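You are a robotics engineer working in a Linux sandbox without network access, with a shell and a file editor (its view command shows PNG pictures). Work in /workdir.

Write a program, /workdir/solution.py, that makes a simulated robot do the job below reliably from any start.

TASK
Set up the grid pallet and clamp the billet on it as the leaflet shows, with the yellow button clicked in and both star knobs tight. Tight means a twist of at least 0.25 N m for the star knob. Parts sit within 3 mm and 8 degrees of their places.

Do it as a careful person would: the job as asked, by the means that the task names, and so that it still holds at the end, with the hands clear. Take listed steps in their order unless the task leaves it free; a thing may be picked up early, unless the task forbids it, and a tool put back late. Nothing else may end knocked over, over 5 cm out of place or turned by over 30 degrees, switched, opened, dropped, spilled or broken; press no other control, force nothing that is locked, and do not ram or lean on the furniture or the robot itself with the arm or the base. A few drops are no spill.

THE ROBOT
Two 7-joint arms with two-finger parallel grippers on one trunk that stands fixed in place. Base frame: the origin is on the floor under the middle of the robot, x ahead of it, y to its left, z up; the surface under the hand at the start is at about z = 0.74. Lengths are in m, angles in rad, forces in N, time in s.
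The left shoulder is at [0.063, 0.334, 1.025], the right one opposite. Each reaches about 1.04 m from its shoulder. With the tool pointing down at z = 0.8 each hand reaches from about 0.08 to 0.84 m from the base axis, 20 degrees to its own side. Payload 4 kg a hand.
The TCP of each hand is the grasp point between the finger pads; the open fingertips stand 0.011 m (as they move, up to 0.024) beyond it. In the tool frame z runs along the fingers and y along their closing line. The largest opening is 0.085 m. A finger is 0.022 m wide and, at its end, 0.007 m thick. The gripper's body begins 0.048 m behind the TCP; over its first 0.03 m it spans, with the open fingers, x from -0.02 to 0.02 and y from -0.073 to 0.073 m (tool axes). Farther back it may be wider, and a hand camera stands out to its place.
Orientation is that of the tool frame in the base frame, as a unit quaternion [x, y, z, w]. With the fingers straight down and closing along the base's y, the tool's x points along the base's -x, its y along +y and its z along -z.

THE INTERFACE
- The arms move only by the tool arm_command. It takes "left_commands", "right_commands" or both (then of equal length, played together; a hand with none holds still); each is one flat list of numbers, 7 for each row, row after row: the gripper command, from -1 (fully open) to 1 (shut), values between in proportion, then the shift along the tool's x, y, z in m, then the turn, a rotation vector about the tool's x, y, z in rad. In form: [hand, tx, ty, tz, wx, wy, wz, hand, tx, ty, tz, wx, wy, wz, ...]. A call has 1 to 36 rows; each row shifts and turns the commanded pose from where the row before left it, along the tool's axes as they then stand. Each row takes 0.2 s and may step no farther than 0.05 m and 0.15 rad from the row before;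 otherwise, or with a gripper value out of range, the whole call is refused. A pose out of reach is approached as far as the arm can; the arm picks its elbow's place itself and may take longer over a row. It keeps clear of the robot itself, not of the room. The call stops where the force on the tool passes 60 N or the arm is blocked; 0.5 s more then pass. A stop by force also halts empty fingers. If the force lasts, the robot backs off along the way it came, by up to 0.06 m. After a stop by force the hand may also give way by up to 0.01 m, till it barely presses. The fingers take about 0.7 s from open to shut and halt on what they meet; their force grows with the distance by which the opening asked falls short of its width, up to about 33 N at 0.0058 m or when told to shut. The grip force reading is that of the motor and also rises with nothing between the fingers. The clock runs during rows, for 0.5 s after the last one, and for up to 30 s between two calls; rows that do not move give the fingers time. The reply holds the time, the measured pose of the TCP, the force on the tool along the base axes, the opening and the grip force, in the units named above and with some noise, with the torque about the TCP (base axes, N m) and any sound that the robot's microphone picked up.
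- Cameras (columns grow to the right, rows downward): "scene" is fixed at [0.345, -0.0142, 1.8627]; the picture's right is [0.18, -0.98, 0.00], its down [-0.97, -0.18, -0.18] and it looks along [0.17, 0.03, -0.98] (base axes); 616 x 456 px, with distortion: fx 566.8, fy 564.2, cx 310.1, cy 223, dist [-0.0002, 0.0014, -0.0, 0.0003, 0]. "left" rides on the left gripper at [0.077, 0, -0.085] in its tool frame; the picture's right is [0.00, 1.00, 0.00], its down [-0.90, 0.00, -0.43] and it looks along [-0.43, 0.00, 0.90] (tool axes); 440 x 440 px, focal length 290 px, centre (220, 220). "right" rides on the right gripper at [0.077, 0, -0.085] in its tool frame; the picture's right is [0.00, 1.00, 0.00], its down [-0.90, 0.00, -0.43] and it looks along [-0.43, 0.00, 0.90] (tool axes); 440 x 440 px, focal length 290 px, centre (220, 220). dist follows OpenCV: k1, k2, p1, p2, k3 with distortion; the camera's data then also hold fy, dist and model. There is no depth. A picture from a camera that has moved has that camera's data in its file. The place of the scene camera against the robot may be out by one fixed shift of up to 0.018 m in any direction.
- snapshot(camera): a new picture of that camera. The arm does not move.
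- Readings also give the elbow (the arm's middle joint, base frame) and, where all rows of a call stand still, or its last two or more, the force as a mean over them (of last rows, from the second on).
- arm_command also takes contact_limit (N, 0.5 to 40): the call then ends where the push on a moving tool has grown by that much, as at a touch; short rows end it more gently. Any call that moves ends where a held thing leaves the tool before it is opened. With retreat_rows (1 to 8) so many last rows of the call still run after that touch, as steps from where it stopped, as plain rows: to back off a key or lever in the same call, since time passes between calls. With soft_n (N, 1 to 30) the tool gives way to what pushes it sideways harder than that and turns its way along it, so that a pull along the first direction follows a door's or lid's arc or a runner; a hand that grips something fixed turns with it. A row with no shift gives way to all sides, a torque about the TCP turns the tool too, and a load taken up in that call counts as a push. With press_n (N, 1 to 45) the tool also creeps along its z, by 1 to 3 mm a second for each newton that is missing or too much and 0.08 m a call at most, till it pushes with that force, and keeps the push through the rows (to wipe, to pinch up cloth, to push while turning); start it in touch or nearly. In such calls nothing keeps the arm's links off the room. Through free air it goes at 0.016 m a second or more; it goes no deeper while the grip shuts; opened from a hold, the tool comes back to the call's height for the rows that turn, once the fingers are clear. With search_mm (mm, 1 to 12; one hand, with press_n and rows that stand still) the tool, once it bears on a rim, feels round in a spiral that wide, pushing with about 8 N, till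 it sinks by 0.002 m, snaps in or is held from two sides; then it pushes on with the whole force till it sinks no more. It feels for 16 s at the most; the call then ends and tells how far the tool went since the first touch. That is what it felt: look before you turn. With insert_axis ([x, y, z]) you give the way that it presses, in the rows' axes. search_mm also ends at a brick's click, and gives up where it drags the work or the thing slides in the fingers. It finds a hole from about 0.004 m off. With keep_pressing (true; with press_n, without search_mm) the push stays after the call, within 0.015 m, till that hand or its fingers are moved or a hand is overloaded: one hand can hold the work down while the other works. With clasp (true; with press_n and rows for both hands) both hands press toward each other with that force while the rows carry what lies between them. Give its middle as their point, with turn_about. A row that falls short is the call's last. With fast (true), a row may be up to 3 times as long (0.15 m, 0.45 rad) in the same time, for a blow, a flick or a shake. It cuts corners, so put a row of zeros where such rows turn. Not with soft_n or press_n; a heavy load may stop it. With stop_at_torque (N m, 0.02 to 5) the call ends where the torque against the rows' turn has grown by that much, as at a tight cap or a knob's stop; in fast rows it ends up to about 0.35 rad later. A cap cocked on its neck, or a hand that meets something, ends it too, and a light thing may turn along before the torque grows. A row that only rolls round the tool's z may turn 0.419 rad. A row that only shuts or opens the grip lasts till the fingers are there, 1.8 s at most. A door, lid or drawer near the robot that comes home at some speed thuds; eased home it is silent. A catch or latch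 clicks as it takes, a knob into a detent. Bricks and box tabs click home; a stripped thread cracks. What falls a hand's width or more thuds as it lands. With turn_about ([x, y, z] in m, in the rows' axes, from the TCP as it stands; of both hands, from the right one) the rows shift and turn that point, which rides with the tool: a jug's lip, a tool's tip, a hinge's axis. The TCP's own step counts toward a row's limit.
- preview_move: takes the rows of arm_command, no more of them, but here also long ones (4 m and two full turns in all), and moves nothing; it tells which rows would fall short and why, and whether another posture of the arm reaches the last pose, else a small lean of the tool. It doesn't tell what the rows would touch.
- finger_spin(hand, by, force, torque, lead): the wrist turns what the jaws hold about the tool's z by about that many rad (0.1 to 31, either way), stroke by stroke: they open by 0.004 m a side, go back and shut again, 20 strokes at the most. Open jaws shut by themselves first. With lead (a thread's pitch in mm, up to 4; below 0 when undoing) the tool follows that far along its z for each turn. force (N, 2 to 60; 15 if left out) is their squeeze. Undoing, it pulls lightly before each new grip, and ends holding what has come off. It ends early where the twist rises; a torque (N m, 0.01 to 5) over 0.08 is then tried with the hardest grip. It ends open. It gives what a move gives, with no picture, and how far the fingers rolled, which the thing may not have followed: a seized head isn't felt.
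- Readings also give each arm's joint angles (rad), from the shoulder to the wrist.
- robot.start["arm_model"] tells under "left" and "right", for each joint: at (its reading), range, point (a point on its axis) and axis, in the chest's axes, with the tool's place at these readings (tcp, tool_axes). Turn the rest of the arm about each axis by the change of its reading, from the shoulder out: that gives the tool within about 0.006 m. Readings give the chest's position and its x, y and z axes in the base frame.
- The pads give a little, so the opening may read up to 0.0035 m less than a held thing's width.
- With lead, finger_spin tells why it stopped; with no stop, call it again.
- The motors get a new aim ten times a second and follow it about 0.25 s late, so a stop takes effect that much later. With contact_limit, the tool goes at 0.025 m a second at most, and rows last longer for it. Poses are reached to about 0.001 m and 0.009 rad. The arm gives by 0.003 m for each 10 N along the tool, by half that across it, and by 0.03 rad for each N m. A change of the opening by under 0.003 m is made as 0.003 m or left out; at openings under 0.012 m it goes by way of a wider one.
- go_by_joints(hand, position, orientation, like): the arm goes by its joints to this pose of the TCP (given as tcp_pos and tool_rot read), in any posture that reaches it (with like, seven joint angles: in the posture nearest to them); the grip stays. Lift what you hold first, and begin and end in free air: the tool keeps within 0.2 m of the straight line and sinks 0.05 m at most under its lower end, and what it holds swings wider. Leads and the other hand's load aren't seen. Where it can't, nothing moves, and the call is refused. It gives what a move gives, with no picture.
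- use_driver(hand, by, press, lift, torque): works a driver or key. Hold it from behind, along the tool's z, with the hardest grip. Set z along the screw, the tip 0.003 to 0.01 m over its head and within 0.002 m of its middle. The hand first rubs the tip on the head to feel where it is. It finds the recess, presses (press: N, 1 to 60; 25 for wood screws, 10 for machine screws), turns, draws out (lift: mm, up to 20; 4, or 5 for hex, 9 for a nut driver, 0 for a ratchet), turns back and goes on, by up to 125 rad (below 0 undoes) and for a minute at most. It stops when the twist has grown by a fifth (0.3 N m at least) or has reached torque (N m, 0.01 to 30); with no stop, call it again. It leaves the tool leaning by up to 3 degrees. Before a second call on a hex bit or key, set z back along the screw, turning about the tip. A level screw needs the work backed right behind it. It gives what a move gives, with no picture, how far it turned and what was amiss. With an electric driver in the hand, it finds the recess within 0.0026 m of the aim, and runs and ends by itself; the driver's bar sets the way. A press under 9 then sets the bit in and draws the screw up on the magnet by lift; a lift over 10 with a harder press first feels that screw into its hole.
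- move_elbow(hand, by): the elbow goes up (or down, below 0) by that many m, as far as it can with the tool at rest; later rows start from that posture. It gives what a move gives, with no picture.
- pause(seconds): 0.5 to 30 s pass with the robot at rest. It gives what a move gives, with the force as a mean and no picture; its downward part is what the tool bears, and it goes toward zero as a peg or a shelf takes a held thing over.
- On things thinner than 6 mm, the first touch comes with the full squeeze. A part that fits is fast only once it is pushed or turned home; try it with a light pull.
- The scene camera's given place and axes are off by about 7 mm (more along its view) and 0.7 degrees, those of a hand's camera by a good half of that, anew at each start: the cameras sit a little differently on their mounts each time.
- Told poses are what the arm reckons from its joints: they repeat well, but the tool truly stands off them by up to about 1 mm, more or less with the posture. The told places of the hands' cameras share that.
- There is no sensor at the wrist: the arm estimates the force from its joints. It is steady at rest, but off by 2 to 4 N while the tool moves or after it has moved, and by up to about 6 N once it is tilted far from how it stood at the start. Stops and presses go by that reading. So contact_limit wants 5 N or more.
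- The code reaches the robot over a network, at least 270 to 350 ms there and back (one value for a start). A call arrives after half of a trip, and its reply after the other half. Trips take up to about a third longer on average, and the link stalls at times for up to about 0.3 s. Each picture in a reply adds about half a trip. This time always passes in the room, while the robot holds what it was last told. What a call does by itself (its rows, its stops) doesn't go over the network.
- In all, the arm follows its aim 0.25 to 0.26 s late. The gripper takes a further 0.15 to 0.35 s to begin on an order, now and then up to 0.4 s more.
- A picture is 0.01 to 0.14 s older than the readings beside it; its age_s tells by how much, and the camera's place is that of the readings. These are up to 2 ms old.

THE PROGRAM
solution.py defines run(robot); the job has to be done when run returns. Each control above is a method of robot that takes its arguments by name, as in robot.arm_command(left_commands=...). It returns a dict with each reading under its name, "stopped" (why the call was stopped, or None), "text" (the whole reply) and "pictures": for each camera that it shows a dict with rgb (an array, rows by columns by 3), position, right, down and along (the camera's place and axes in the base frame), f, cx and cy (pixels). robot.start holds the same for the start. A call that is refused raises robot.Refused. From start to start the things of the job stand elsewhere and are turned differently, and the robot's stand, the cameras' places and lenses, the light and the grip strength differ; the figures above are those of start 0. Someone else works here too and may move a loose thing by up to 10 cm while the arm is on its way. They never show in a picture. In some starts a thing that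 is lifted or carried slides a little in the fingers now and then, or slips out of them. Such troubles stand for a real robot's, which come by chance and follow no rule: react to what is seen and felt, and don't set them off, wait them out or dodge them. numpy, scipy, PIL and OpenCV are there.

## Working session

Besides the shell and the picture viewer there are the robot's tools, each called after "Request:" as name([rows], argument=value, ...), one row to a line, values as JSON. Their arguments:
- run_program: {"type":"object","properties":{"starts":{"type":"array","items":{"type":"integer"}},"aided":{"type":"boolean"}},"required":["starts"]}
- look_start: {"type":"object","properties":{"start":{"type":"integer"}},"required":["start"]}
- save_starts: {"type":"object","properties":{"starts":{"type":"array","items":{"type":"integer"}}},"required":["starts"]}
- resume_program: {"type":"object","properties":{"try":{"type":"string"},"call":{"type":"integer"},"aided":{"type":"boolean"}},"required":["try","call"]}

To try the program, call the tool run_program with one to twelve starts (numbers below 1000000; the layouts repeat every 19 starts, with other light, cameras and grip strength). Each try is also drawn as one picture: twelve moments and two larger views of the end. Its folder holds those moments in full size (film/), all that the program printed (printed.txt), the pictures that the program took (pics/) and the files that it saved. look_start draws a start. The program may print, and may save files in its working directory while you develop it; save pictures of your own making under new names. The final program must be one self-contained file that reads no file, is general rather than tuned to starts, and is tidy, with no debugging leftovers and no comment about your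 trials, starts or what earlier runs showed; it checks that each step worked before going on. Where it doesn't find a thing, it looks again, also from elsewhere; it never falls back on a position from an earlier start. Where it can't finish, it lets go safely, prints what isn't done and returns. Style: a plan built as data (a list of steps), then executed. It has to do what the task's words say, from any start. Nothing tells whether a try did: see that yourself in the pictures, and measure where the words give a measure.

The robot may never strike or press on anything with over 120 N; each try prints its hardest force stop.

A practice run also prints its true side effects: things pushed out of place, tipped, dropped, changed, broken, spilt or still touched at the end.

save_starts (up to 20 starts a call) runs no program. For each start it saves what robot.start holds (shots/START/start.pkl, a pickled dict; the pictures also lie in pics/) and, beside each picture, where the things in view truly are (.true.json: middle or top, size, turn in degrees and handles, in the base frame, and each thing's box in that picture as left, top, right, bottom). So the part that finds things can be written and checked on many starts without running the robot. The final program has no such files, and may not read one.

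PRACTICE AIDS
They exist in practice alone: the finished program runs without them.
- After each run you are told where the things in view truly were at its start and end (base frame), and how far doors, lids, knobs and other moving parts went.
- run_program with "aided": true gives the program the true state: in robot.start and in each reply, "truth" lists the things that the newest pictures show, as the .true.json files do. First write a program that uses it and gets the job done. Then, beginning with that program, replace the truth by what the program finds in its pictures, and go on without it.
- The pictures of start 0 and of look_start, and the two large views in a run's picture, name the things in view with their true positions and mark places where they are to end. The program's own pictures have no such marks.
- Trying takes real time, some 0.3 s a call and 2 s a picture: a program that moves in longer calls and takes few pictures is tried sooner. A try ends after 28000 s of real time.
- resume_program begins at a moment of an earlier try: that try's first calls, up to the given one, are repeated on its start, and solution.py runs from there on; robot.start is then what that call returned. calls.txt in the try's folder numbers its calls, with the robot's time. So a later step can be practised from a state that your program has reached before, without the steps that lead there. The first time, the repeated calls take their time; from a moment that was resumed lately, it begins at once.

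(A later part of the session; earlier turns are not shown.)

View /workdir/runs/002_start16/pics/000_scene.png

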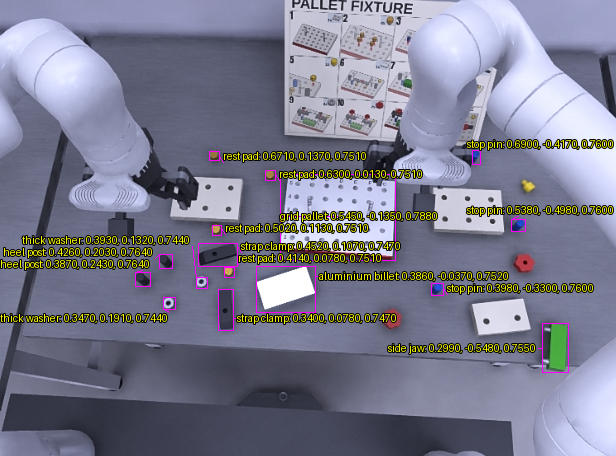

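```bash
cd /workdir; cat > base.py <<'EOF'
import numpy as np, cv2, pickle
from scipy.spatial.transform import Rotation as Rot
np.set_printoptions(precision=4, suppress=True, linewidth=200)
DOWN = np.diag([-1.0, 1.0, -1.0])
def Rz(a): return Rot.from_rotvec([0,0,a]).as_matrix()
def Ry(a): return Rot.from_rotvec([0,a,0]).as_matrix()
def Rx(a): return Rot.from_rotvec([a,0,0]).as_matrix()
class Bot:
    def __init__(s, robot):
        s.r = robot; s.last = robot.start; s.g = {'left':-1.0,'right':-1.0}; s.n=0
    def pose(s, h):
        return np.array(s.last[h+'_tcp_pos'],float), Rot.from_quat(s.last[h+'_tool_rot']).as_matrix()
    def rows(s, h, p1, R1, g=None, step=0.045, turn=0.14):
        p0,R0 = s.pose(h); g = s.g[h] if g is None else g; s.g[h]=g
        rv = Rot.from_matrix(R0.T@R1).as_rotvec()
        n = int(max(1,np.ceil(np.linalg.norm(p1-p0)/step), np.ceil(np.linalg.norm(rv)/turn)))
        out=[]; R=R0
        for i in range(n):
            out += [g,*(R.T@(p1-p0)/n),*(rv/n)]
            R = R@Rot.from_rotvec(rv/n).as_matrix()
        return [float(x) for x in out]
    def move(s, h, p, R=None, g=None, step=0.045, still=0, **kw):
        if R is None: R = s.pose(h)[1]
        rows = s.rows(h, np.array(p,float), R, g, step)
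        rows += [s.g[h],0,0,0,0,0,0]*still
        s.last = s.r.arm_command(**{h+'_commands':rows}, **kw)
        p1,R1=s.pose(h)
        print(h,'err mm',(p1-p)*1000,'rot',Rot.from_matrix(R1@R.T).as_rotvec(),s.last['stopped'],'F',s.last[h+'_force'],'w',s.last[h+'_width'],'t',s.last['time_s'],list(s.last['pictures']))
        return s.last
    def snap(s,h,name=None):
        r = s.r.snapshot(camera=h)
        return r['pictures'][h]
EOF
cat > e1.py <<'EOF'
def run(robot):
    b=Bot(robot)
    print([a for a in dir(robot)])
    b.move('right',[0.5,-0.25,1.05],DOWN)
    print(b.last['text']); print(b.last.keys())
    b.snap('scene')
    R=Ry(-0.5)@DOWN
    b.move('right',[0.68,-0.02,1.0],R); b.snap('right')
    for y in (0.1,0.0,-0.1):
        b.move('right',[0.74,y,0.98],R); b.snap('right')
    for y in (-0.1,0.0,0.1):
        b.move('right',[0.72,y,0.88],R); b.snap('right')
    print(b.last['text'])
EOF
cat base.py e1.py > solution.py
```

```text
(no output)
```

Request:
run_program(starts=[0])

```text
start 0: the program ran to its end; ended at 21 s after 16 calls; force stops 0; side effects: none; picture: runs/003_start0/film.png
truly, at the start (base frame, m): grid pallet middle [0.57, 0.009, 0.788], turned -105.0 degrees; rest pad middle [0.444, 0.309, 0.751], turned -152.0 degrees; rest pad middle [0.385, 0.203, 0.751], turned 70.0 degrees; rest pad middle [0.391, 0.249, 0.751], turned -21.0 degrees; rest pad middle [0.393, 0.394, 0.751], turned 76.0 degrees; stop pin middle [0.581, -0.217, 0.76], turned 178.0 degrees; stop pin middle [0.719, -0.412, 0.76], turned 161.0 degrees; stop pin middle [0.582, -0.419, 0.76], turned -60.0 degrees; heel post middle [0.463, 0.148, 0.749], turned 9.0 degrees; heel post middle [0.46, 0.418, 0.764], turned -143.0 degrees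; aluminium billet middle [0.403, -0.045, 0.752], turned -93.0 degrees; side jaw middle [0.363, -0.151, 0.755], turned 7.0 degrees; strap clamp middle [0.661, 0.434, 0.747], turned 143.0 degrees; thick washer middle [0.381, 0.06, 0.744], turned 60.0 degrees; strap clamp middle [0.567, 0.435, 0.747], turned -175.0 degrees; thick washer middle [0.46, 0.182, 0.744], turned 54.0 degrees
truly, at the end (base frame, m): grid pallet middle [0.57, 0.009, 0.788], turned -105.0 degrees; rest pad middle [0.444, 0.309, 0.751], turned -152.0 degrees; rest pad middle [0.385, 0.203, 0.751], turned 70.0 degrees; rest pad middle [0.391, 0.249, 0.751], turned -21.0 degrees; rest pad middle [0.393, 0.394, 0.751], turned 76.0 degrees; stop pin middle [0.581, -0.217, 0.76], turned 178.0 degrees; stop pin middle [0.719, -0.412, 0.76], turned 161.0 degrees; stop pin middle [0.582, -0.419, 0.76], turned -60.0 degrees; heel post middle [0.463, 0.148, 0.749], turned 9.0 degrees; heel post middle [0.46, 0.418, 0.764], turned -143.0 degrees; aluminium billet middle [0.403, -0.045, 0.752], turned -93.0 degrees; strap clamp middle [0.661, 0.434, 0.747], turned 143.0 degrees; thick washer middle [0.381, 0.06, 0.744], turned 60.0 degrees; strap clamp middle [0.567, 0.435, 0.747], turned -175.0 degrees; thick washer middle [0.46, 0.182, 0.744], turned 54.0 degrees; star knob middle [0.802, -0.284, 0.751], turned 90.0 degrees
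: 0.0
left_joint angles: [0.6, 0.504, 1.157, 1.515, -0.463, 1.424, -2.562]
left_elbow: [0.2371, 0.2199, 1.3901]
right_tcp_pos: [0.5008, -0.249, 1.0497]
right_tool_rot: [-0.001, 1.0, -0.001, 0.001]
right_force: [-1.4, 0.4, 0.5]
right_ft_torque: [-0.06, -0.17, 0.08]
right_width: 0.0851
right_gripper_force: 0.0
right_joint angles: [-0.222, 0.401, -0.606, 1.417, 0.23, 1.393, 2.754]
right_elbow: [0.216, -0.372, 1.4128]
right joints allow a turn about the tool's z of: [6.283, -1.047]
chest position: [-0.0001, -0.0001, 1.0247]
chest axes: [[1.0, 0.0, 0.0], [0.0, 1.0, 0.0], [0.0, 0.0, 1.0]]
dict_keys(['stopped', 'text', 'time_s', 'left_tcp_pos', 'left_tool_rot', 'left_force', 'left_ft_torque', 'left_width', 'left_gripper_force', 'left_joint angles', 'left_elbow', 'right_tcp_pos', 'right_tool_rot', 'right_force', 'right_ft_torque', 'right_width', 'right_gripper_force', 'right_joint angles', 'right_elbow', "right joints allow a turn about the tool's z of", 'chest position', 'chest axes', 'pictures'])
right err mm [ 0.4 -1.9  1.6] rot [0.0039 0.0028 0.001 ] None F [-0.9, 1.4, 0.9] w 0.0851 t 5.9 []
right err mm [-0.1  0.3  0.1] rot [-0.0009 -0.003  -0.0044] None F [-2.1, 1.0, 0.6] w 0.0851 t 8.9 []
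right err mm [-0.5  2.  -1. ] rot [-0.0044  0.0008  0.0009] None F [-3.4, 1.3, 0.2] w 0.0851 t 11.7 []
right err mm [-0.6  1.1 -1. ] rot [0.0053 0.0008 0.0034] None F [-2.4, 1.8, 1.4] w 0.0851 t 13.6 []
right err mm [ 1.2 -2.8  0.7] rot [0.0019 0.0008 0.0005] None F [-1.7, 1.1, 0.0] w 0.0851 t 16.4 []
right err mm [ 0.2  0.4 -0.8] rot [-0.0058 -0.0011 -0.0015] None F [-1.7, 1.7, -0.3] w 0.0851 t 18.5 []
right err mm [ 0.  -0.5  0.2] rot [ 0.0029  0.0008 -0.0034] None F [-2.6, 0.2, 0.4] w 0.0851 t 20.8 []
time_s: 20.8
left_tcp_pos: [0.5006, 0.3852, 1.0324]
left_tool_rot: [0.0, 1.0, 0.0, 0.0]
left_force: [-0.5, 1.6, 1.0]
left_ft_torque: [-0.26, 0.01, -0.13]
left_width: 0.0851
left_gripper_force: 0.0
left_joint angles: [0.6, 0.504, 1.157, 1.515, -0.463, 1.424, -2.562]
left_elbow: [0.2371, 0.2199, 1.3901]
right_tcp_pos: [0.72, 0.0995, 0.8802]
right_tool_rot: [0.002, 0.969, 0.001, 0.247]
right_force: [-2.6, 0.2, 0.4]
right_ft_torque: [-0.03, -0.32, 0.03]
right_width: 0.0851
right_gripper_force: 0.1
right_joint angles: [0.588, 1.073, -0.333, 0.78, 0.73, 1.012, 2.136]
right_elbow: [0.37, -0.1303, 1.2269]
right joints allow a turn about the tool's z of: [5.76, -1.047]
chest position: [-0.0001, -0.0001, 1.0247]
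chest axes: [[1.0, 0.0001, 0.0], [-0.0001, 1.0, 0.0], [0.0, 0.0, 1.0]]
```

```bash
cd /workdir; ls -R runs/003_start0; head -c 1500 runs/003_start0/printed.txt; cat runs/003_start0/calls.txt | cut -c1-200; python3 -c "
from PIL import Image
import glob
fs=sorted(glob.glob('runs/003_start0/pics/*right.png'))[-7:]
im=Image.new('RGB',(660*3,660*2))
for i,f in enumerate([fs[1],fs[2],fs[3],fs[6],fs[5],fs[4]]): im.paste(Image.open(f).rotate(180).resize((660,660),Image.LANCZOS),((i%3)*660,(i//3)*660))
im.save('v/a.png')"
```

```text
runs/003_start0:
calls.txt
film
film.png
pics
printed.txt
solution.py

runs/003_start0/film:
00_0s.png
01_0s.png
02_3s.png
03_3s.png
04_9s.png
05_9s.png
06_14s.png
07_14s.png
08_21s.png
09_21s.png
10_21s.png
11_21s.png

runs/003_start0/pics:
000_left.json
000_left.png
000_right.json
000_right.png
000_scene.json
000_scene.png
002_scene.json
002_scene.png
004_right.json
004_right.png
007_right.json
007_right.png
009_right.json
009_right.png
011_right.json
011_right.png
014_right.json
014_right.png
016_right.json
016_right.png
019_right.json
019_right.png
['Refused', '__class__', '__delattr__', '__dict__', '__dir__', '__doc__', '__eq__', '__firstlineno__', '__format__', '__ge__', '__getattr__', '__getattribute__', '__getstate__', '__gt__', '__hash__', '__init__', '__init_subclass__', '__le__', '__lt__', '__module__', '__ne__', '__new__', '__reduce__', '__reduce_ex__', '__repr__', '__setattr__', '__sizeof__', '__static_attributes__', '__str__', '__subclasshook__', '__weakref__', '_answer', '_n', 'start']
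right err mm [ 0.8  1.  -0.3] rot [-0.002 -0.002  0.002] None F [-1.4, 0.4, 0.5] w 0.0851 t 2.3 []
time_s: 2.3
left_tcp_pos: [0.5006, 0.3851, 1.0324]
left_tool_rot: [0.0, 1.0, 0.0, 0.0]
left_force: [0.5, 1.3, 1.6]
left_ft_torque: [-0.35, 0.01, 0.04]
left_width: 0.0851
left_gripper_force: 0.0
left_joint angles: [0.6, 0.504, 1.157, 1.515, -0.463, 1.424, -2.562]
left_elbow: [0.2371, 0.2199, 1.3901]
right_tcp_pos: [0.5008, -0.249, 1.0497]
right_tool_rot: [-0.001, 1.0, -0.001, 0.001]
right_force: [-1.4, 0.4, 0.5]
right_ft_torque: [-0.06, -0.17, 0.08]
right_width: 0.0851
right_gripper_force: 0.0
right_joint angles: [-0.222, 0.401, -0.606, 1.417, 0.23, 1.393, 2.754]
right_elbow: [0.216, -0.372, 1.4128]
right joints allow a turn about the tool's z of: [6.283, -1.047]
chest position: [-0.0001, -0.0001, 1.0247]
chest axes: [[1.0, 0.0, 0.0], [0.0, 1.0, 0.0], [0.0, 0.0, 1.0]]
dict_keys(['stopped', 'text', 'time_s', 'left_tcp_pos', 'left_tool_rot', 'left_force', 'left_ft_torque', 'left_width', 'left_gripper_force', 'left_joint angles', 'lef1 2.3 s arm_command
2 2.6 s snapshot
3 5.9 s arm_command
4 6.2 s snapshot
5 8.9 s arm_command
6 9.2 s snapshot
7 11.7 s arm_command
8 12.0 s snapshot
9 13.6 s arm_command
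10 14.0 s snapshot
11 16.4 s arm_command
12 16.7 s snapshot
13 18.5 s arm_command
14 18.8 s snapshot
15 20.8 s arm_command
16 21.1 s snapshot
```

View /workdir/v/a.png

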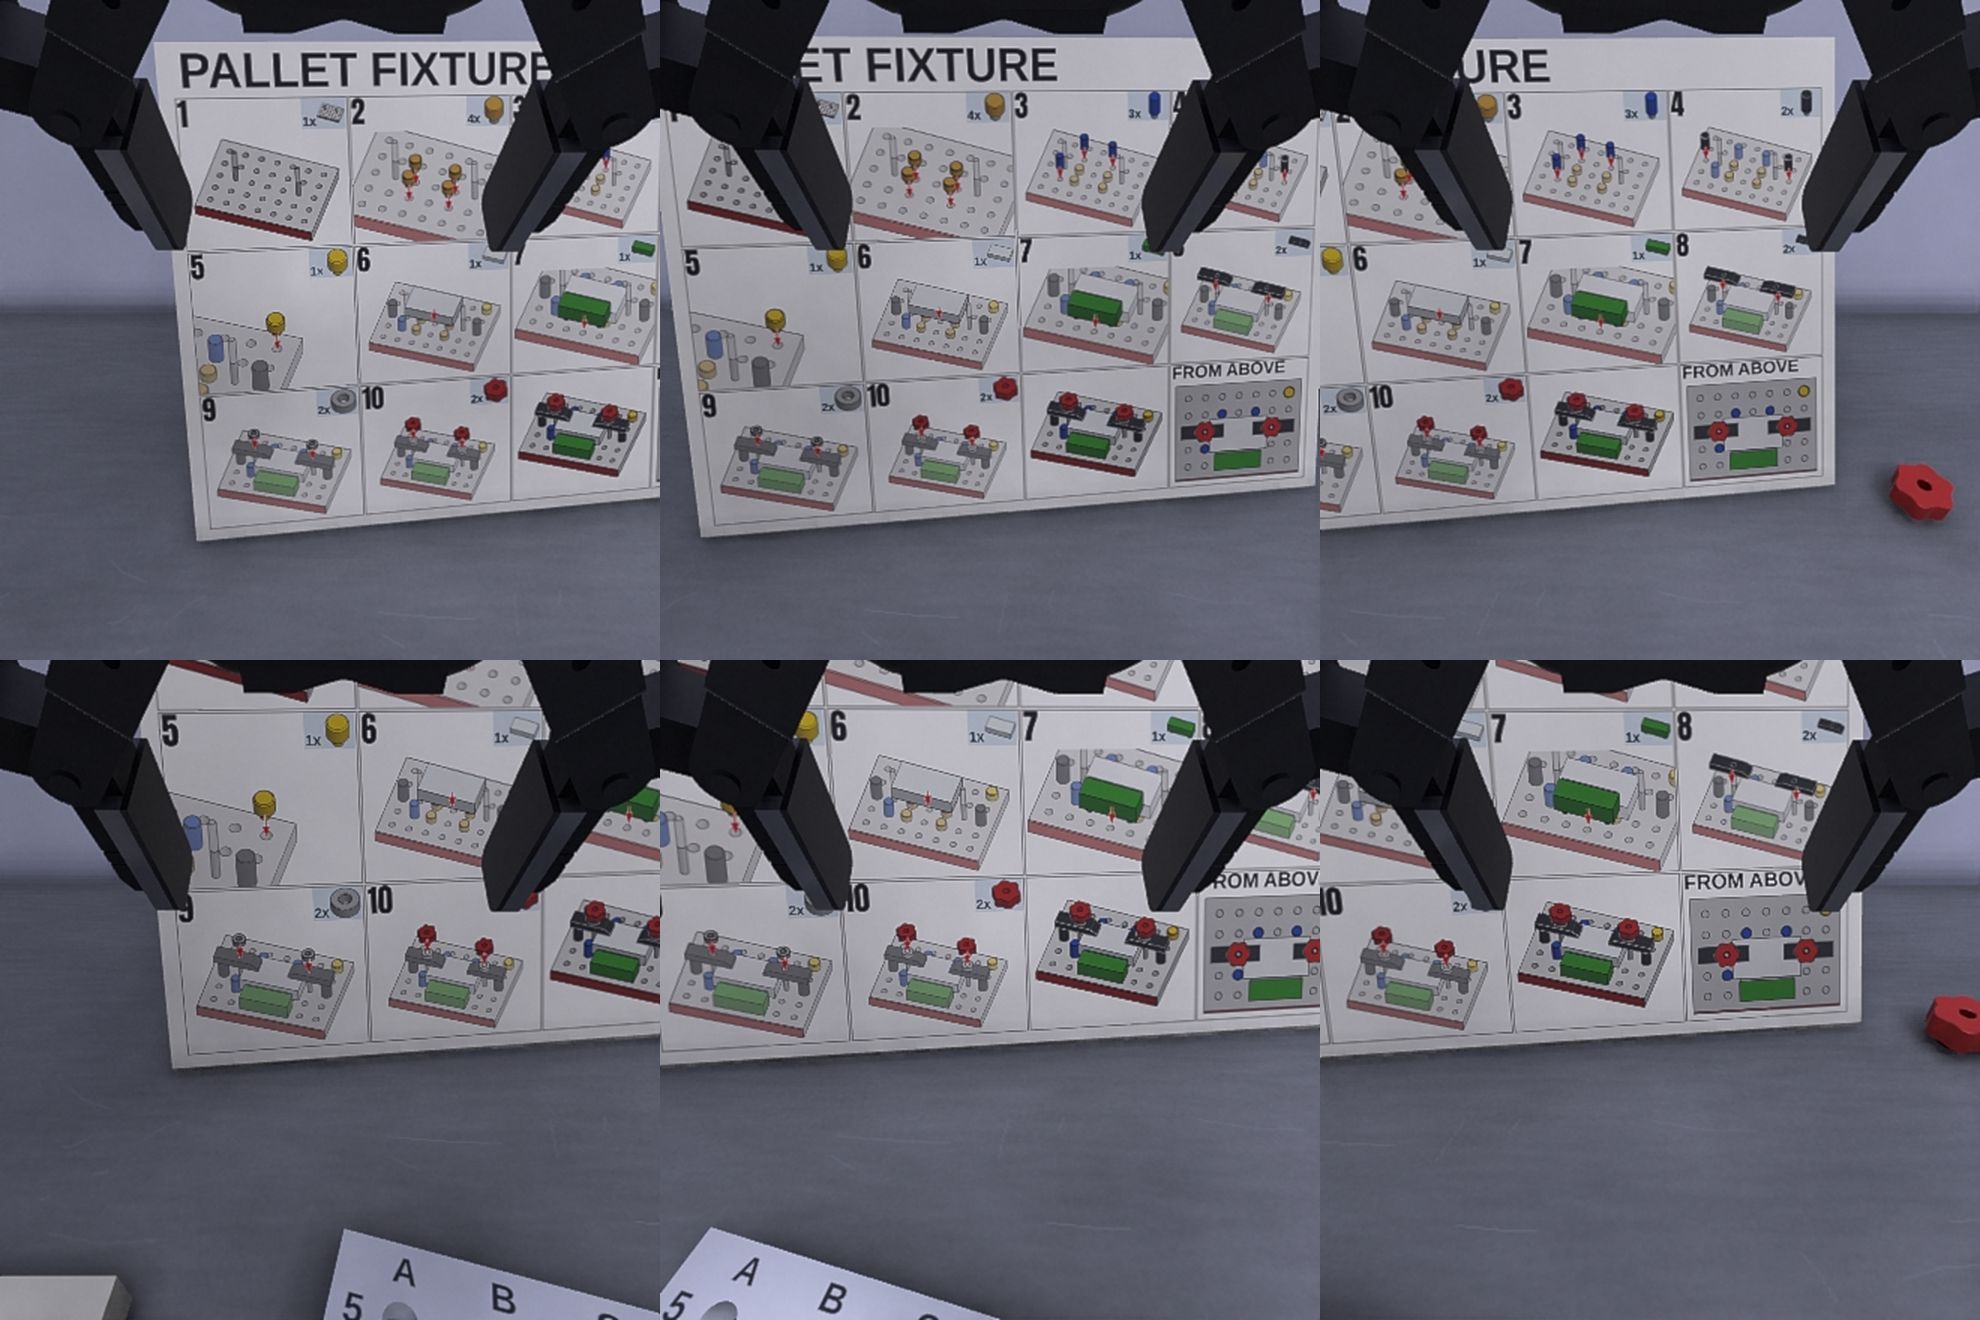

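```bash
cd /workdir; cat > tri.py <<'EOF'
import json,numpy as np
def cam(f): return {k:np.array(v) for k,v in json.load(open(f)).items()}
def ray(c,u,v):
    d=c['along']+c['right']*(u-c['cx'])/c['f']+c['down']*(v-c['cy'])/c['f']; return c['position'],d/np.linalg.norm(d)
def tri(rs):
    A=sum(np.eye(3)-np.outer(d,d) for p,d in rs); b=sum((np.eye(3)-np.outer(d,d))@p for p,d in rs); return np.linalg.solve(A,b)
EOF
python3 -c "
from tri import *
P='runs/003_start0/pics/%03d_right.json'
def R(n,x,y): return ray(cam(P%n),440-(x%660)/1.5,440-(y%660)/1.5)
print('BL',tri([R(7,197,541),R(9,701,536),R(19,172,1068)]))
print('BR',tri([R(11,1834,484),R(14,1861,1021)]))
print('2',tri([R(7,358,110),R(9,856,107)]))
print('4',tri([R(9,1180,105),R(11,1677,105)]))
print('6',tri([R(7,363,262),R(9,864,256),R(11,1360,259),R(19,369,729)]))
"
```

```text
BL [0.77904755 0.18589014 0.74437107]
BR [ 0.81873752 -0.23112104  0.74463135]
2 [0.92179467 0.08264038 0.97064033]
4 [ 0.9356526  -0.11707188  0.97037049]
6 [0.8745008  0.07912643 0.8944441 ]
```

```bash
cd /workdir; cat > e1.py <<'EOF'
def run(robot):
    b=Bot(robot)
    BL=np.array([0.779,0.186,0.744]);BR=np.array([0.8187,-0.2311,0.744]);P2=np.array([0.9218,0.0826,0.9706])
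    u=(BR-BL)/np.linalg.norm(BR-BL); v=P2-BL; v-=u*(v@u); H=np.linalg.norm(v); v/=H; n=np.cross(v,u)
    print(u,v,n,H)
    Rc=np.array([[0,1,0],[-0.9026,0,-0.4305],[-0.4305,0,0.9026]]).T
    W=np.array([-u,v,n]).T
    R=W@Rc.T
    b.move('right',[0.65,-0.05,1.0],R)
    for r,vv in enumerate([H-0.035,H-0.125,H-0.215]):
        for c in ([0,1,2,3] if r!=1 else [3,2,1,0]):
            pc=BL+u*(0.06+0.1*c)+v*(vv+0.018)-n*0.14
            b.move('right',pc-R@np.array([0.077,0,-0.085]),R); b.snap('right')
EOF
cat base.py e1.py > solution.py
```

```text
(no output)
```

Request:
run_program(starts=[0])

```text
start 0: the program ran to its end; ended at 34 s after 25 calls; force stops 0; side effects: none; picture: runs/004_start0/film.png
truly, at the start (base frame, m): grid pallet middle [0.57, 0.009, 0.788], turned -105.0 degrees; rest pad middle [0.444, 0.309, 0.751], turned -152.0 degrees; rest pad middle [0.385, 0.203, 0.751], turned 70.0 degrees; rest pad middle [0.391, 0.249, 0.751], turned -21.0 degrees; rest pad middle [0.393, 0.394, 0.751], turned 76.0 degrees; stop pin middle [0.581, -0.217, 0.76], turned 178.0 degrees; stop pin middle [0.719, -0.412, 0.76], turned 161.0 degrees; stop pin middle [0.582, -0.419, 0.76], turned -60.0 degrees; heel post middle [0.463, 0.148, 0.749], turned 9.0 degrees; heel post middle [0.46, 0.418, 0.764], turned -143.0 degrees; aluminium billet middle [0.403, -0.045, 0.752], turned -93.0 degrees; side jaw middle [0.363, -0.151, 0.755], turned 7.0 degrees; strap clamp middle [0.661, 0.434, 0.747], turned 143.0 degrees; thick washer middle [0.381, 0.06, 0.744], turned 60.0 degrees; strap clamp middle [0.567, 0.435, 0.747], turned -175.0 degrees; thick washer middle [0.46, 0.182, 0.744], turned 54.0 degrees
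truly, at the end (base frame, m): grid pallet middle [0.57, 0.009, 0.788], turned -105.0 degrees; rest pad middle [0.444, 0.309, 0.751], turned -152.0 degrees; rest pad middle [0.385, 0.203, 0.751], turned 70.0 degrees; rest pad middle [0.391, 0.249, 0.751], turned -21.0 degrees; rest pad middle [0.393, 0.394, 0.751], turned 76.0 degrees; stop pin middle [0.581, -0.217, 0.76], turned 178.0 degrees; stop pin middle [0.719, -0.412, 0.76], turned 161.0 degrees; heel post middle [0.463, 0.148, 0.749], turned 9.0 degrees; heel post middle [0.46, 0.418, 0.764], turned -143.0 degrees; aluminium billet middle [0.403, -0.045, 0.752], turned -93.0 degrees; side jaw middle [0.363, -0.151, 0.755], turned 7.0 degrees; strap clamp middle [0.661, 0.434, 0.747], turned 143.0 degrees; thick washer middle [0.381, 0.06, 0.744], turned 60.0 degrees; strap clamp middle [0.567, 0.435, 0.747], turned -175.0 degrees; thick washer middle [0.46, 0.182, 0.744], turned 54.0 degrees; star knob middle [0.802, -0.284, 0.751], turned 90.0 degrees
[ 0.0948 -0.9955  0.    ] [0.5021 0.0478 0.8635] [ 0.8596  0.0818 -0.5044] 0.2624247536361118
right err mm [0.4 0.1 0.8] rot [ 0.0009 -0.0002 -0.0025] None F [-2.0, 1.4, 1.7] w 0.0851 t 1.7 []
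right err mm [-82.3369 -60.6065  -1.2331] rot [ 0.0064 -0.0087  0.0012] None F [-2.0, 1.2, 0.1] w 0.0851 t 5.2 []
right err mm [-88.2121  35.8436  -1.3331] rot [ 0.0084 -0.0086  0.0018] None F [-2.0, 1.4, -0.4] w 0.0851 t 7.8 []
right err mm [-74.9874 100.2937  -1.9331] rot [ 0.0079 -0.0125  0.0036] None F [-2.0, 1.9, 0.3] w 0.0851 t 10.5 []
right err mm [-18.6627  39.7438  -0.5331] rot [ 0.0054 -0.0107  0.005 ] None F [-2.5, 1.9, 1.4] w 0.0851 t 13.8 []
right err mm [0.2267 0.245  0.9806] rot [-0.0001 -0.0046  0.0013] None F [-2.6, 0.7, 1.3] w 0.0851 t 16.2 []
right err mm [ 0.902  -1.0051  0.3806] rot [-0.0028 -0.0022 -0.0037] None F [-1.4, 0.3, -0.2] w 0.0851 t 18.3 []
right err mm [-0.7228  0.0448 -0.0194] rot [-0.001   0.0017  0.0032] None F [-2.0, 1.0, 0.5] w 0.0851 t 20.6 []
right err mm [  6.7525 -93.2053  -1.4194] rot [0.0023 0.0018 0.0063] None F [-2.5, 0.3, -0.8] w 0.0851 t 22.5 []
right err mm [ 0.8419 -0.5041  2.3943] rot [ 0.0016 -0.002  -0.0045] None F [-2.9, 0.5, -0.2] w 0.0851 t 25.5 []
right err mm [ 0.2666  1.546  -2.6057] rot [-0.0011  0.0036  0.0032] None F [-2.4, 0.8, 0.0] w 0.0851 t 28.4 []
right err mm [-0.4087 -0.704   0.1943] rot [-0.0012 -0.0091 -0.0012] None F [-2.1, 0.4, 0.0] w 0.0851 t 30.6 []
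right err mm [-0.0839  0.1461 -0.3057] rot [-0.0042  0.0015  0.0001] None F [-2.2, 1.2, 0.7] w 0.0851 t 32.8 []
```

```bash
cd /workdir; python3 -c "
from PIL import Image
import glob
fs=sorted(glob.glob('runs/004_start0/pics/*right.png'))[-12:]
im=Image.new('RGB',(500*4,500*3))
for i,f in enumerate(fs): im.paste(Image.open(f).rotate(180).crop((70,90,370,390)).resize((500,500),Image.LANCZOS),((i%4)*500,(i//4)*500))
im.save('v/a.png')"
```

```text
(no output)
```

View /workdir/v/a.png

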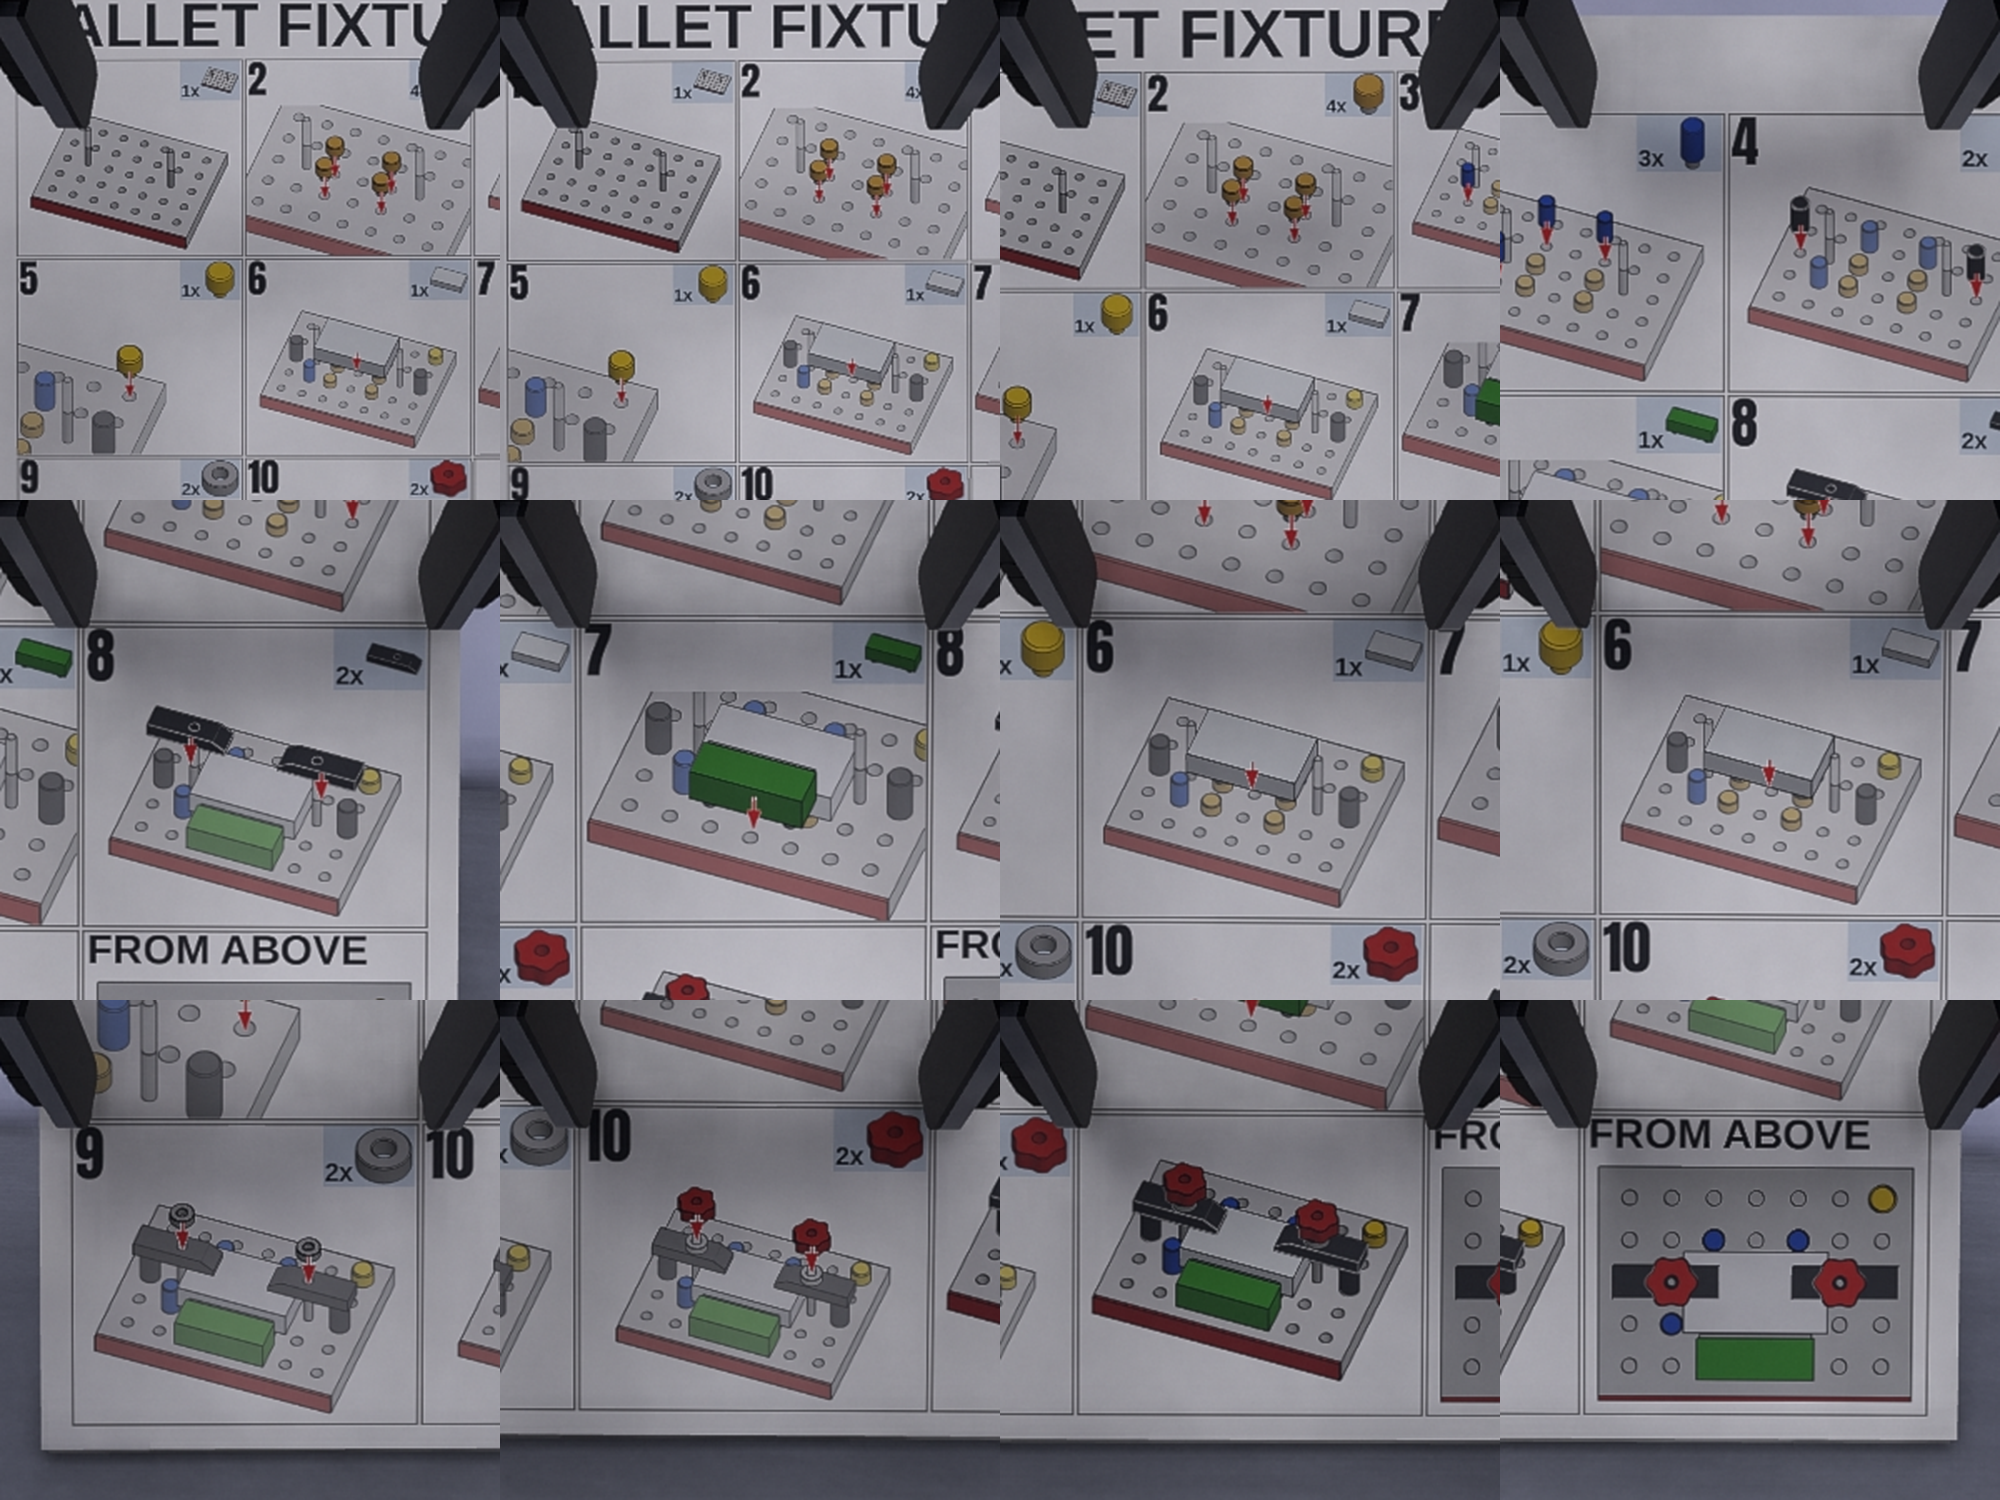

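```bash
cd /workdir; cat >> base.py <<'EOF'
CAM=np.array([0.077,0,-0.085]); ALONG=np.array([-0.4305,0,0.9026])
LOG=[]
def shot(b,h,name):
    r=b.r.snapshot(camera=h); p=r['pictures'][h]
    LOG.append(dict(name=name,hand=h,pic=p,pose=b.pose(h) if h!='scene' else None,snap={k:v for k,v in r.items() if k!='pictures'},last={k:v for k,v in b.last.items() if k!='pictures'}))
def look(b,h,pt,yaw,pitch,dist,name,roll=0):
    R=Rz(yaw)@Rx(roll)@Ry(pitch)@DOWN
    a=R@np.array([-0.3,0,0.954])
    b.move(h,np.array(pt)-a*dist-R@CAM,R,still=2); shot(b,h,name)
def dump(): pickle.dump(LOG,open('log.pkl','wb'))
EOF
cat > e1.py <<'EOF'
def run(robot):
    b=Bot(robot)
    P=[0.57,0.009,0.76]
    b.move('left',[0.4,0.45,1.05],DOWN)
    for yaw,pitch,d in [(0,0.3,0.25),(0,-0.1,0.25),(0.8,0.2,0.22),(1.6,0.0,0.25),(1.6,0.3,0.3),(0.4,-0.5,0.22),(-0.6,0,0.25)]:
        look(b,'right',P,yaw,pitch,d,'pallet')
    for nm,pt,vs in [('jaw',[0.363,-0.151,0.755],[(0,0.3),(1.57,-0.5),(0,-0.7),(-1.0,-0.5)]),
                  ('button',[0.615,-0.18,0.75],[(0,0.3),(0,-0.7),(1.2,-0.7)]),
                  ('pin',[0.582,-0.419,0.76],[(0,-0.8)]),
                  ('knob',[0.39,-0.345,0.75],[(0,0.3),(0,-0.9)])]:
        b.move('right',b.pose('right')[0]*[1,1,0]+[0,0,0.92])
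        for yaw,pitch in vs: look(b,'right',pt,yaw,pitch,0.17,nm)
    b.move('right',[0.45,-0.3,1.0],DOWN)
    for nm,pt,vs in [('strap',[0.567,0.435,0.747],[(0,0.3),(-1.57,-0.8)]),
                  ('post',[0.46,0.418,0.764],[(0,-0.8)]),
                  ('pad',[0.444,0.309,0.751],[(0,-0.9)]),
                  ('lying',[0.463,0.16,0.75],[(0,0.3),(0,-0.8)])]:
        b.move('left',b.pose('left')[0]*[1,1,0]+[0,0,0.92])
        for yaw,pitch in vs: look(b,'left',pt,yaw,pitch,0.17,nm)
    dump()
EOF
cat base.py e1.py > solution.py
```

```text
(no output)
```

Request:
run_program(starts=[0])

```text
start 0: the program ran to its end; ended at 93 s after 56 calls; force stops 0; side effects: none; picture: runs/005_start0/film.png
truly, at the start (base frame, m): grid pallet middle [0.57, 0.009, 0.788], turned -105.0 degrees; rest pad middle [0.444, 0.309, 0.751], turned -152.0 degrees; rest pad middle [0.385, 0.203, 0.751], turned 70.0 degrees; rest pad middle [0.391, 0.249, 0.751], turned -21.0 degrees; rest pad middle [0.393, 0.394, 0.751], turned 76.0 degrees; stop pin middle [0.581, -0.217, 0.76], turned 178.0 degrees; stop pin middle [0.719, -0.412, 0.76], turned 161.0 degrees; stop pin middle [0.582, -0.419, 0.76], turned -60.0 degrees; heel post middle [0.463, 0.148, 0.749], turned 9.0 degrees; heel post middle [0.46, 0.418, 0.764], turned -143.0 degrees; aluminium billet middle [0.403, -0.045, 0.752], turned -93.0 degrees; side jaw middle [0.363, -0.151, 0.755], turned 7.0 degrees; strap clamp middle [0.661, 0.434, 0.747], turned 143.0 degrees; thick washer middle [0.381, 0.06, 0.744], turned 60.0 degrees; strap clamp middle [0.567, 0.435, 0.747], turned -175.0 degrees; thick washer middle [0.46, 0.182, 0.744], turned 54.0 degrees
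truly, at the end (base frame, m): grid pallet middle [0.57, 0.009, 0.788], turned -105.0 degrees; rest pad middle [0.444, 0.309, 0.751], turned -152.0 degrees; rest pad middle [0.385, 0.203, 0.751], turned 70.0 degrees; rest pad middle [0.393, 0.394, 0.751], turned 76.0 degrees; stop pin middle [0.581, -0.217, 0.76], turned 178.0 degrees; stop pin middle [0.719, -0.412, 0.76], turned 161.0 degrees; stop pin middle [0.582, -0.419, 0.76], turned -60.0 degrees; heel post middle [0.463, 0.148, 0.749], turned 9.0 degrees; heel post middle [0.46, 0.418, 0.764], turned -143.0 degrees; aluminium billet middle [0.403, -0.045, 0.752], turned -93.0 degrees; side jaw middle [0.363, -0.151, 0.755], turned 7.0 degrees; strap clamp middle [0.661, 0.434, 0.747], turned 143.0 degrees; thick washer middle [0.381, 0.06, 0.744], turned 60.0 degrees; strap clamp middle [0.567, 0.435, 0.747], turned -175.0 degrees; thick washer middle [0.46, 0.182, 0.744], turned 54.0 degrees; star knob middle [0.802, -0.284, 0.751], turned 90.0 degrees
F [-1.8, 0.9, 1.3] w 0.0851 t 24.7 []
right err mm [ 0.1113 -0.0151 -0.4969] rot [ 0.003  -0.      0.0008] None F [-1.0, 0.4, 0.3] w 0.0851 t 29.1 []
right err mm [ 21.7348 -10.7      2.9198] rot [-0.1167  0.115   1.1467] None F [-1.6, 1.3, 0.9] w 0.0851 t 31.5 []
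right err mm [  0.6641 -21.9362  -1.6969] rot [-0.031  -0.0577  2.1427] None F [-1.8, 1.3, 0.2] w 0.0851 t 33.1 []
right err mm [-1.   0.   0.5] rot [-0.0024 -0.0044  0.0015] None F [-2.0, 0.9, 0.0] w 0.0851 t 34.8 []
right err mm [ 0.253   1.3    -0.6493] rot [-0.0008  0.001   0.0082] None F [-1.2, 0.7, -0.3] w 0.0851 t 38.6 []
right err mm [ 0.2348  0.3    -0.1802] rot [ 0.     -0.0004  0.    ] None F [-1.6, 1.5, 0.4] w 0.0851 t 42.3 []
right err mm [-0.0891 -0.0928 -0.0802] rot [ 0.0017 -0.0028 -0.0041] None F [-1.6, 1.1, 1.6] w 0.0851 t 47.1 []
right err mm [ 0.3 -0.3  0.1] rot [-0.0045  0.     -0.0018] None F [-0.6, 1.0, 0.8] w 0.0851 t 49.1 []
right err mm [0.1512 0.3    0.0769] rot [0.0018 0.0033 0.0008] None F [-2.3, 1.6, 2.1] w 0.0851 t 52.3 []
right err mm [ 0.   0.  -0.8] rot [-0.0011  0.0018 -0.0026] None F [-2.4, 2.1, 0.3] w 0.0851 t 54.1 []
right err mm [-0.247   0.1     0.6507] rot [ 0.0054 -0.0009  0.0093] None F [0.2, 0.8, 0.5] w 0.0851 t 57.4 []
right err mm [42.1953  0.     -0.2424] rot [0.0036 0.5381 0.0018] None F [-1.9, 2.4, -0.6] w 0.0851 t 61.1 []
right err mm [1.2 0.9 0. ] rot [ 0.002 -0.002  0.002] None F [-2.4, 0.3, -1.3] w 0.0851 t 63.6 []
left err mm [-1.   0.1  0.3] rot [-0.002  0.004  0.   ] None F [0.5, 2.0, -0.2] w 0.0851 t 65.1 []
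left err mm [ 1.153  -0.3     0.5507] rot [-0.0026 -0.0009 -0.0037] None F [0.2, 0.1, -0.3] w 0.0851 t 67.6 []
left err mm [-0.2703  0.1488  0.6769] rot [ 0.0012 -0.001   0.0042] None F [-0.5, 1.6, 0.8] w 0.0851 t 72.2 []
left err mm [ 0.  -0.3 -1.1] rot [-0.0013 -0.0002  0.0032] None F [0.0, 1.6, 1.7] w 0.0851 t 74.9 []
left err mm [27.2512 10.9    15.6769] rot [ 0.0017 -0.0042 -0.2979] None F [0.1, 2.5, 1.7] w 0.0851 t 78.2 []
left err mm [ 0.1 -0.1  0.3] rot [0.0022 0.0023 0.0009] None F [0.8, 1.7, 0.6] w 0.0851 t 80.1 []
left err mm [ 45.0953 106.7     89.9576] rot [ 0.0179  0.0886 -0.2676] None F [-0.3, 2.7, 0.5] w 0.0851 t 81.8 []
left err mm [-0.1  0.3  0.1] rot [0. 0. 0.] None F [-0.1, 0.8, 0.1] w 0.0851 t 83.4 []
left err mm [ 1.153  -0.2     1.6507] rot [0.0009 0.001  0.0059] None F [-2.1, 1.5, 0.4] w 0.0851 t 88.1 []
left err mm [ 5.6512 -0.1    -0.3231] rot [-0.0037  0.0679 -0.0016] None F [1.1, 2.0, 1.7] w 0.0851 t 92.5 []
```

```bash
cd /workdir; ls runs/005_start0; head -9 runs/005_start0/printed.txt; cat > sheet.py <<'EOF'
import pickle,sys,numpy as np
from PIL import Image, ImageDraw
def sheet(ims,out,cols=4,size=480,crop=None,names=None):
    rows=(len(ims)+cols-1)//cols
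    S=Image.new('RGB',(size*cols,size*rows))
    for i,a in enumerate(ims):
        im=Image.fromarray(a) if isinstance(a,np.ndarray) else a
        if crop: im=im.crop(crop)
        im=im.resize((size,int(size*im.size[1]/im.size[0])),Image.LANCZOS)
        ImageDraw.Draw(im).text((3,3),str(i)+' '+(names[i] if names else ''),fill=(255,255,0))
        S.paste(im,((i%cols)*size,(i//cols)*size))
    S.save(out)
EOF
python3 -c "
from sheet import *
import glob
L=pickle.load(open(glob.glob('runs/005_start0/**/log.pkl',recursive=True)[0],'rb'))
sheet([l['pic']['rgb'] for l in L[:7]],'v/a.png',4,440)
sheet([l['pic']['rgb'] for l in L[7:]],'v/b.png',4,480,crop=(100,120,340,360),names=[l['name'] for l in L[7:]])
"
```

```text
calls.txt
film
film.png
log.pkl
pics
printed.txt
solution.py
left err mm [-0.2 -0.2 -0.1] rot [-0.002 -0.006  0.   ] None F [-0.1, 0.1, 0.9] w 0.0851 t 1.3 []
right err mm [ -9.573  -10.6     11.0469] rot [ 0.0003 -0.0352  0.002 ] None F [-1.2, -0.5, -0.2] w 0.0851 t 3.7 []
right err mm [ 0.7344 -0.3     0.1672] rot [-0.0019  0.002  -0.0021] None F [-0.1, 1.4, 0.0] w 0.0851 t 6.8 []
right err mm [-1.8962 -0.6311  0.6946] rot [ 0.0128 -0.0093 -0.0392] None F [-0.4, 1.3, -0.4] w 0.0851 t 10.5 []
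right err mm [ 17.7584  18.0009 -28.    ] rot [-0.1469  0.0543 -0.7108] None F [-1.0, 0.3, 0.9] w 0.0851 t 12.6 []
right err mm [ 18.8735 -26.9192 -69.0555] rot [ 0.1436 -0.0433 -0.7053] None F [-1.3, 0.6, 0.6] w 0.0851 t 14.1 []
right err mm [-0.5468  0.2555 -0.5662] rot [-0.0018 -0.0012 -0.0017] None F [-1.8, 1.0, 0.2] w 0.0851 t 17.3 []
right err mm [-0.1507  0.9293 -0.2   ] rot [-0.0013  0.0025 -0.0011] None F [-1.5, 0.1, 0.1] w 0.0851 t 20.7 []
right err mm [-0.1 -0.5 -0.2] rot [ 0.0013 -0.0025  0.    ] None F [-1.3, -0.1, -0.9] w 0.0851 t 22.3 []
```

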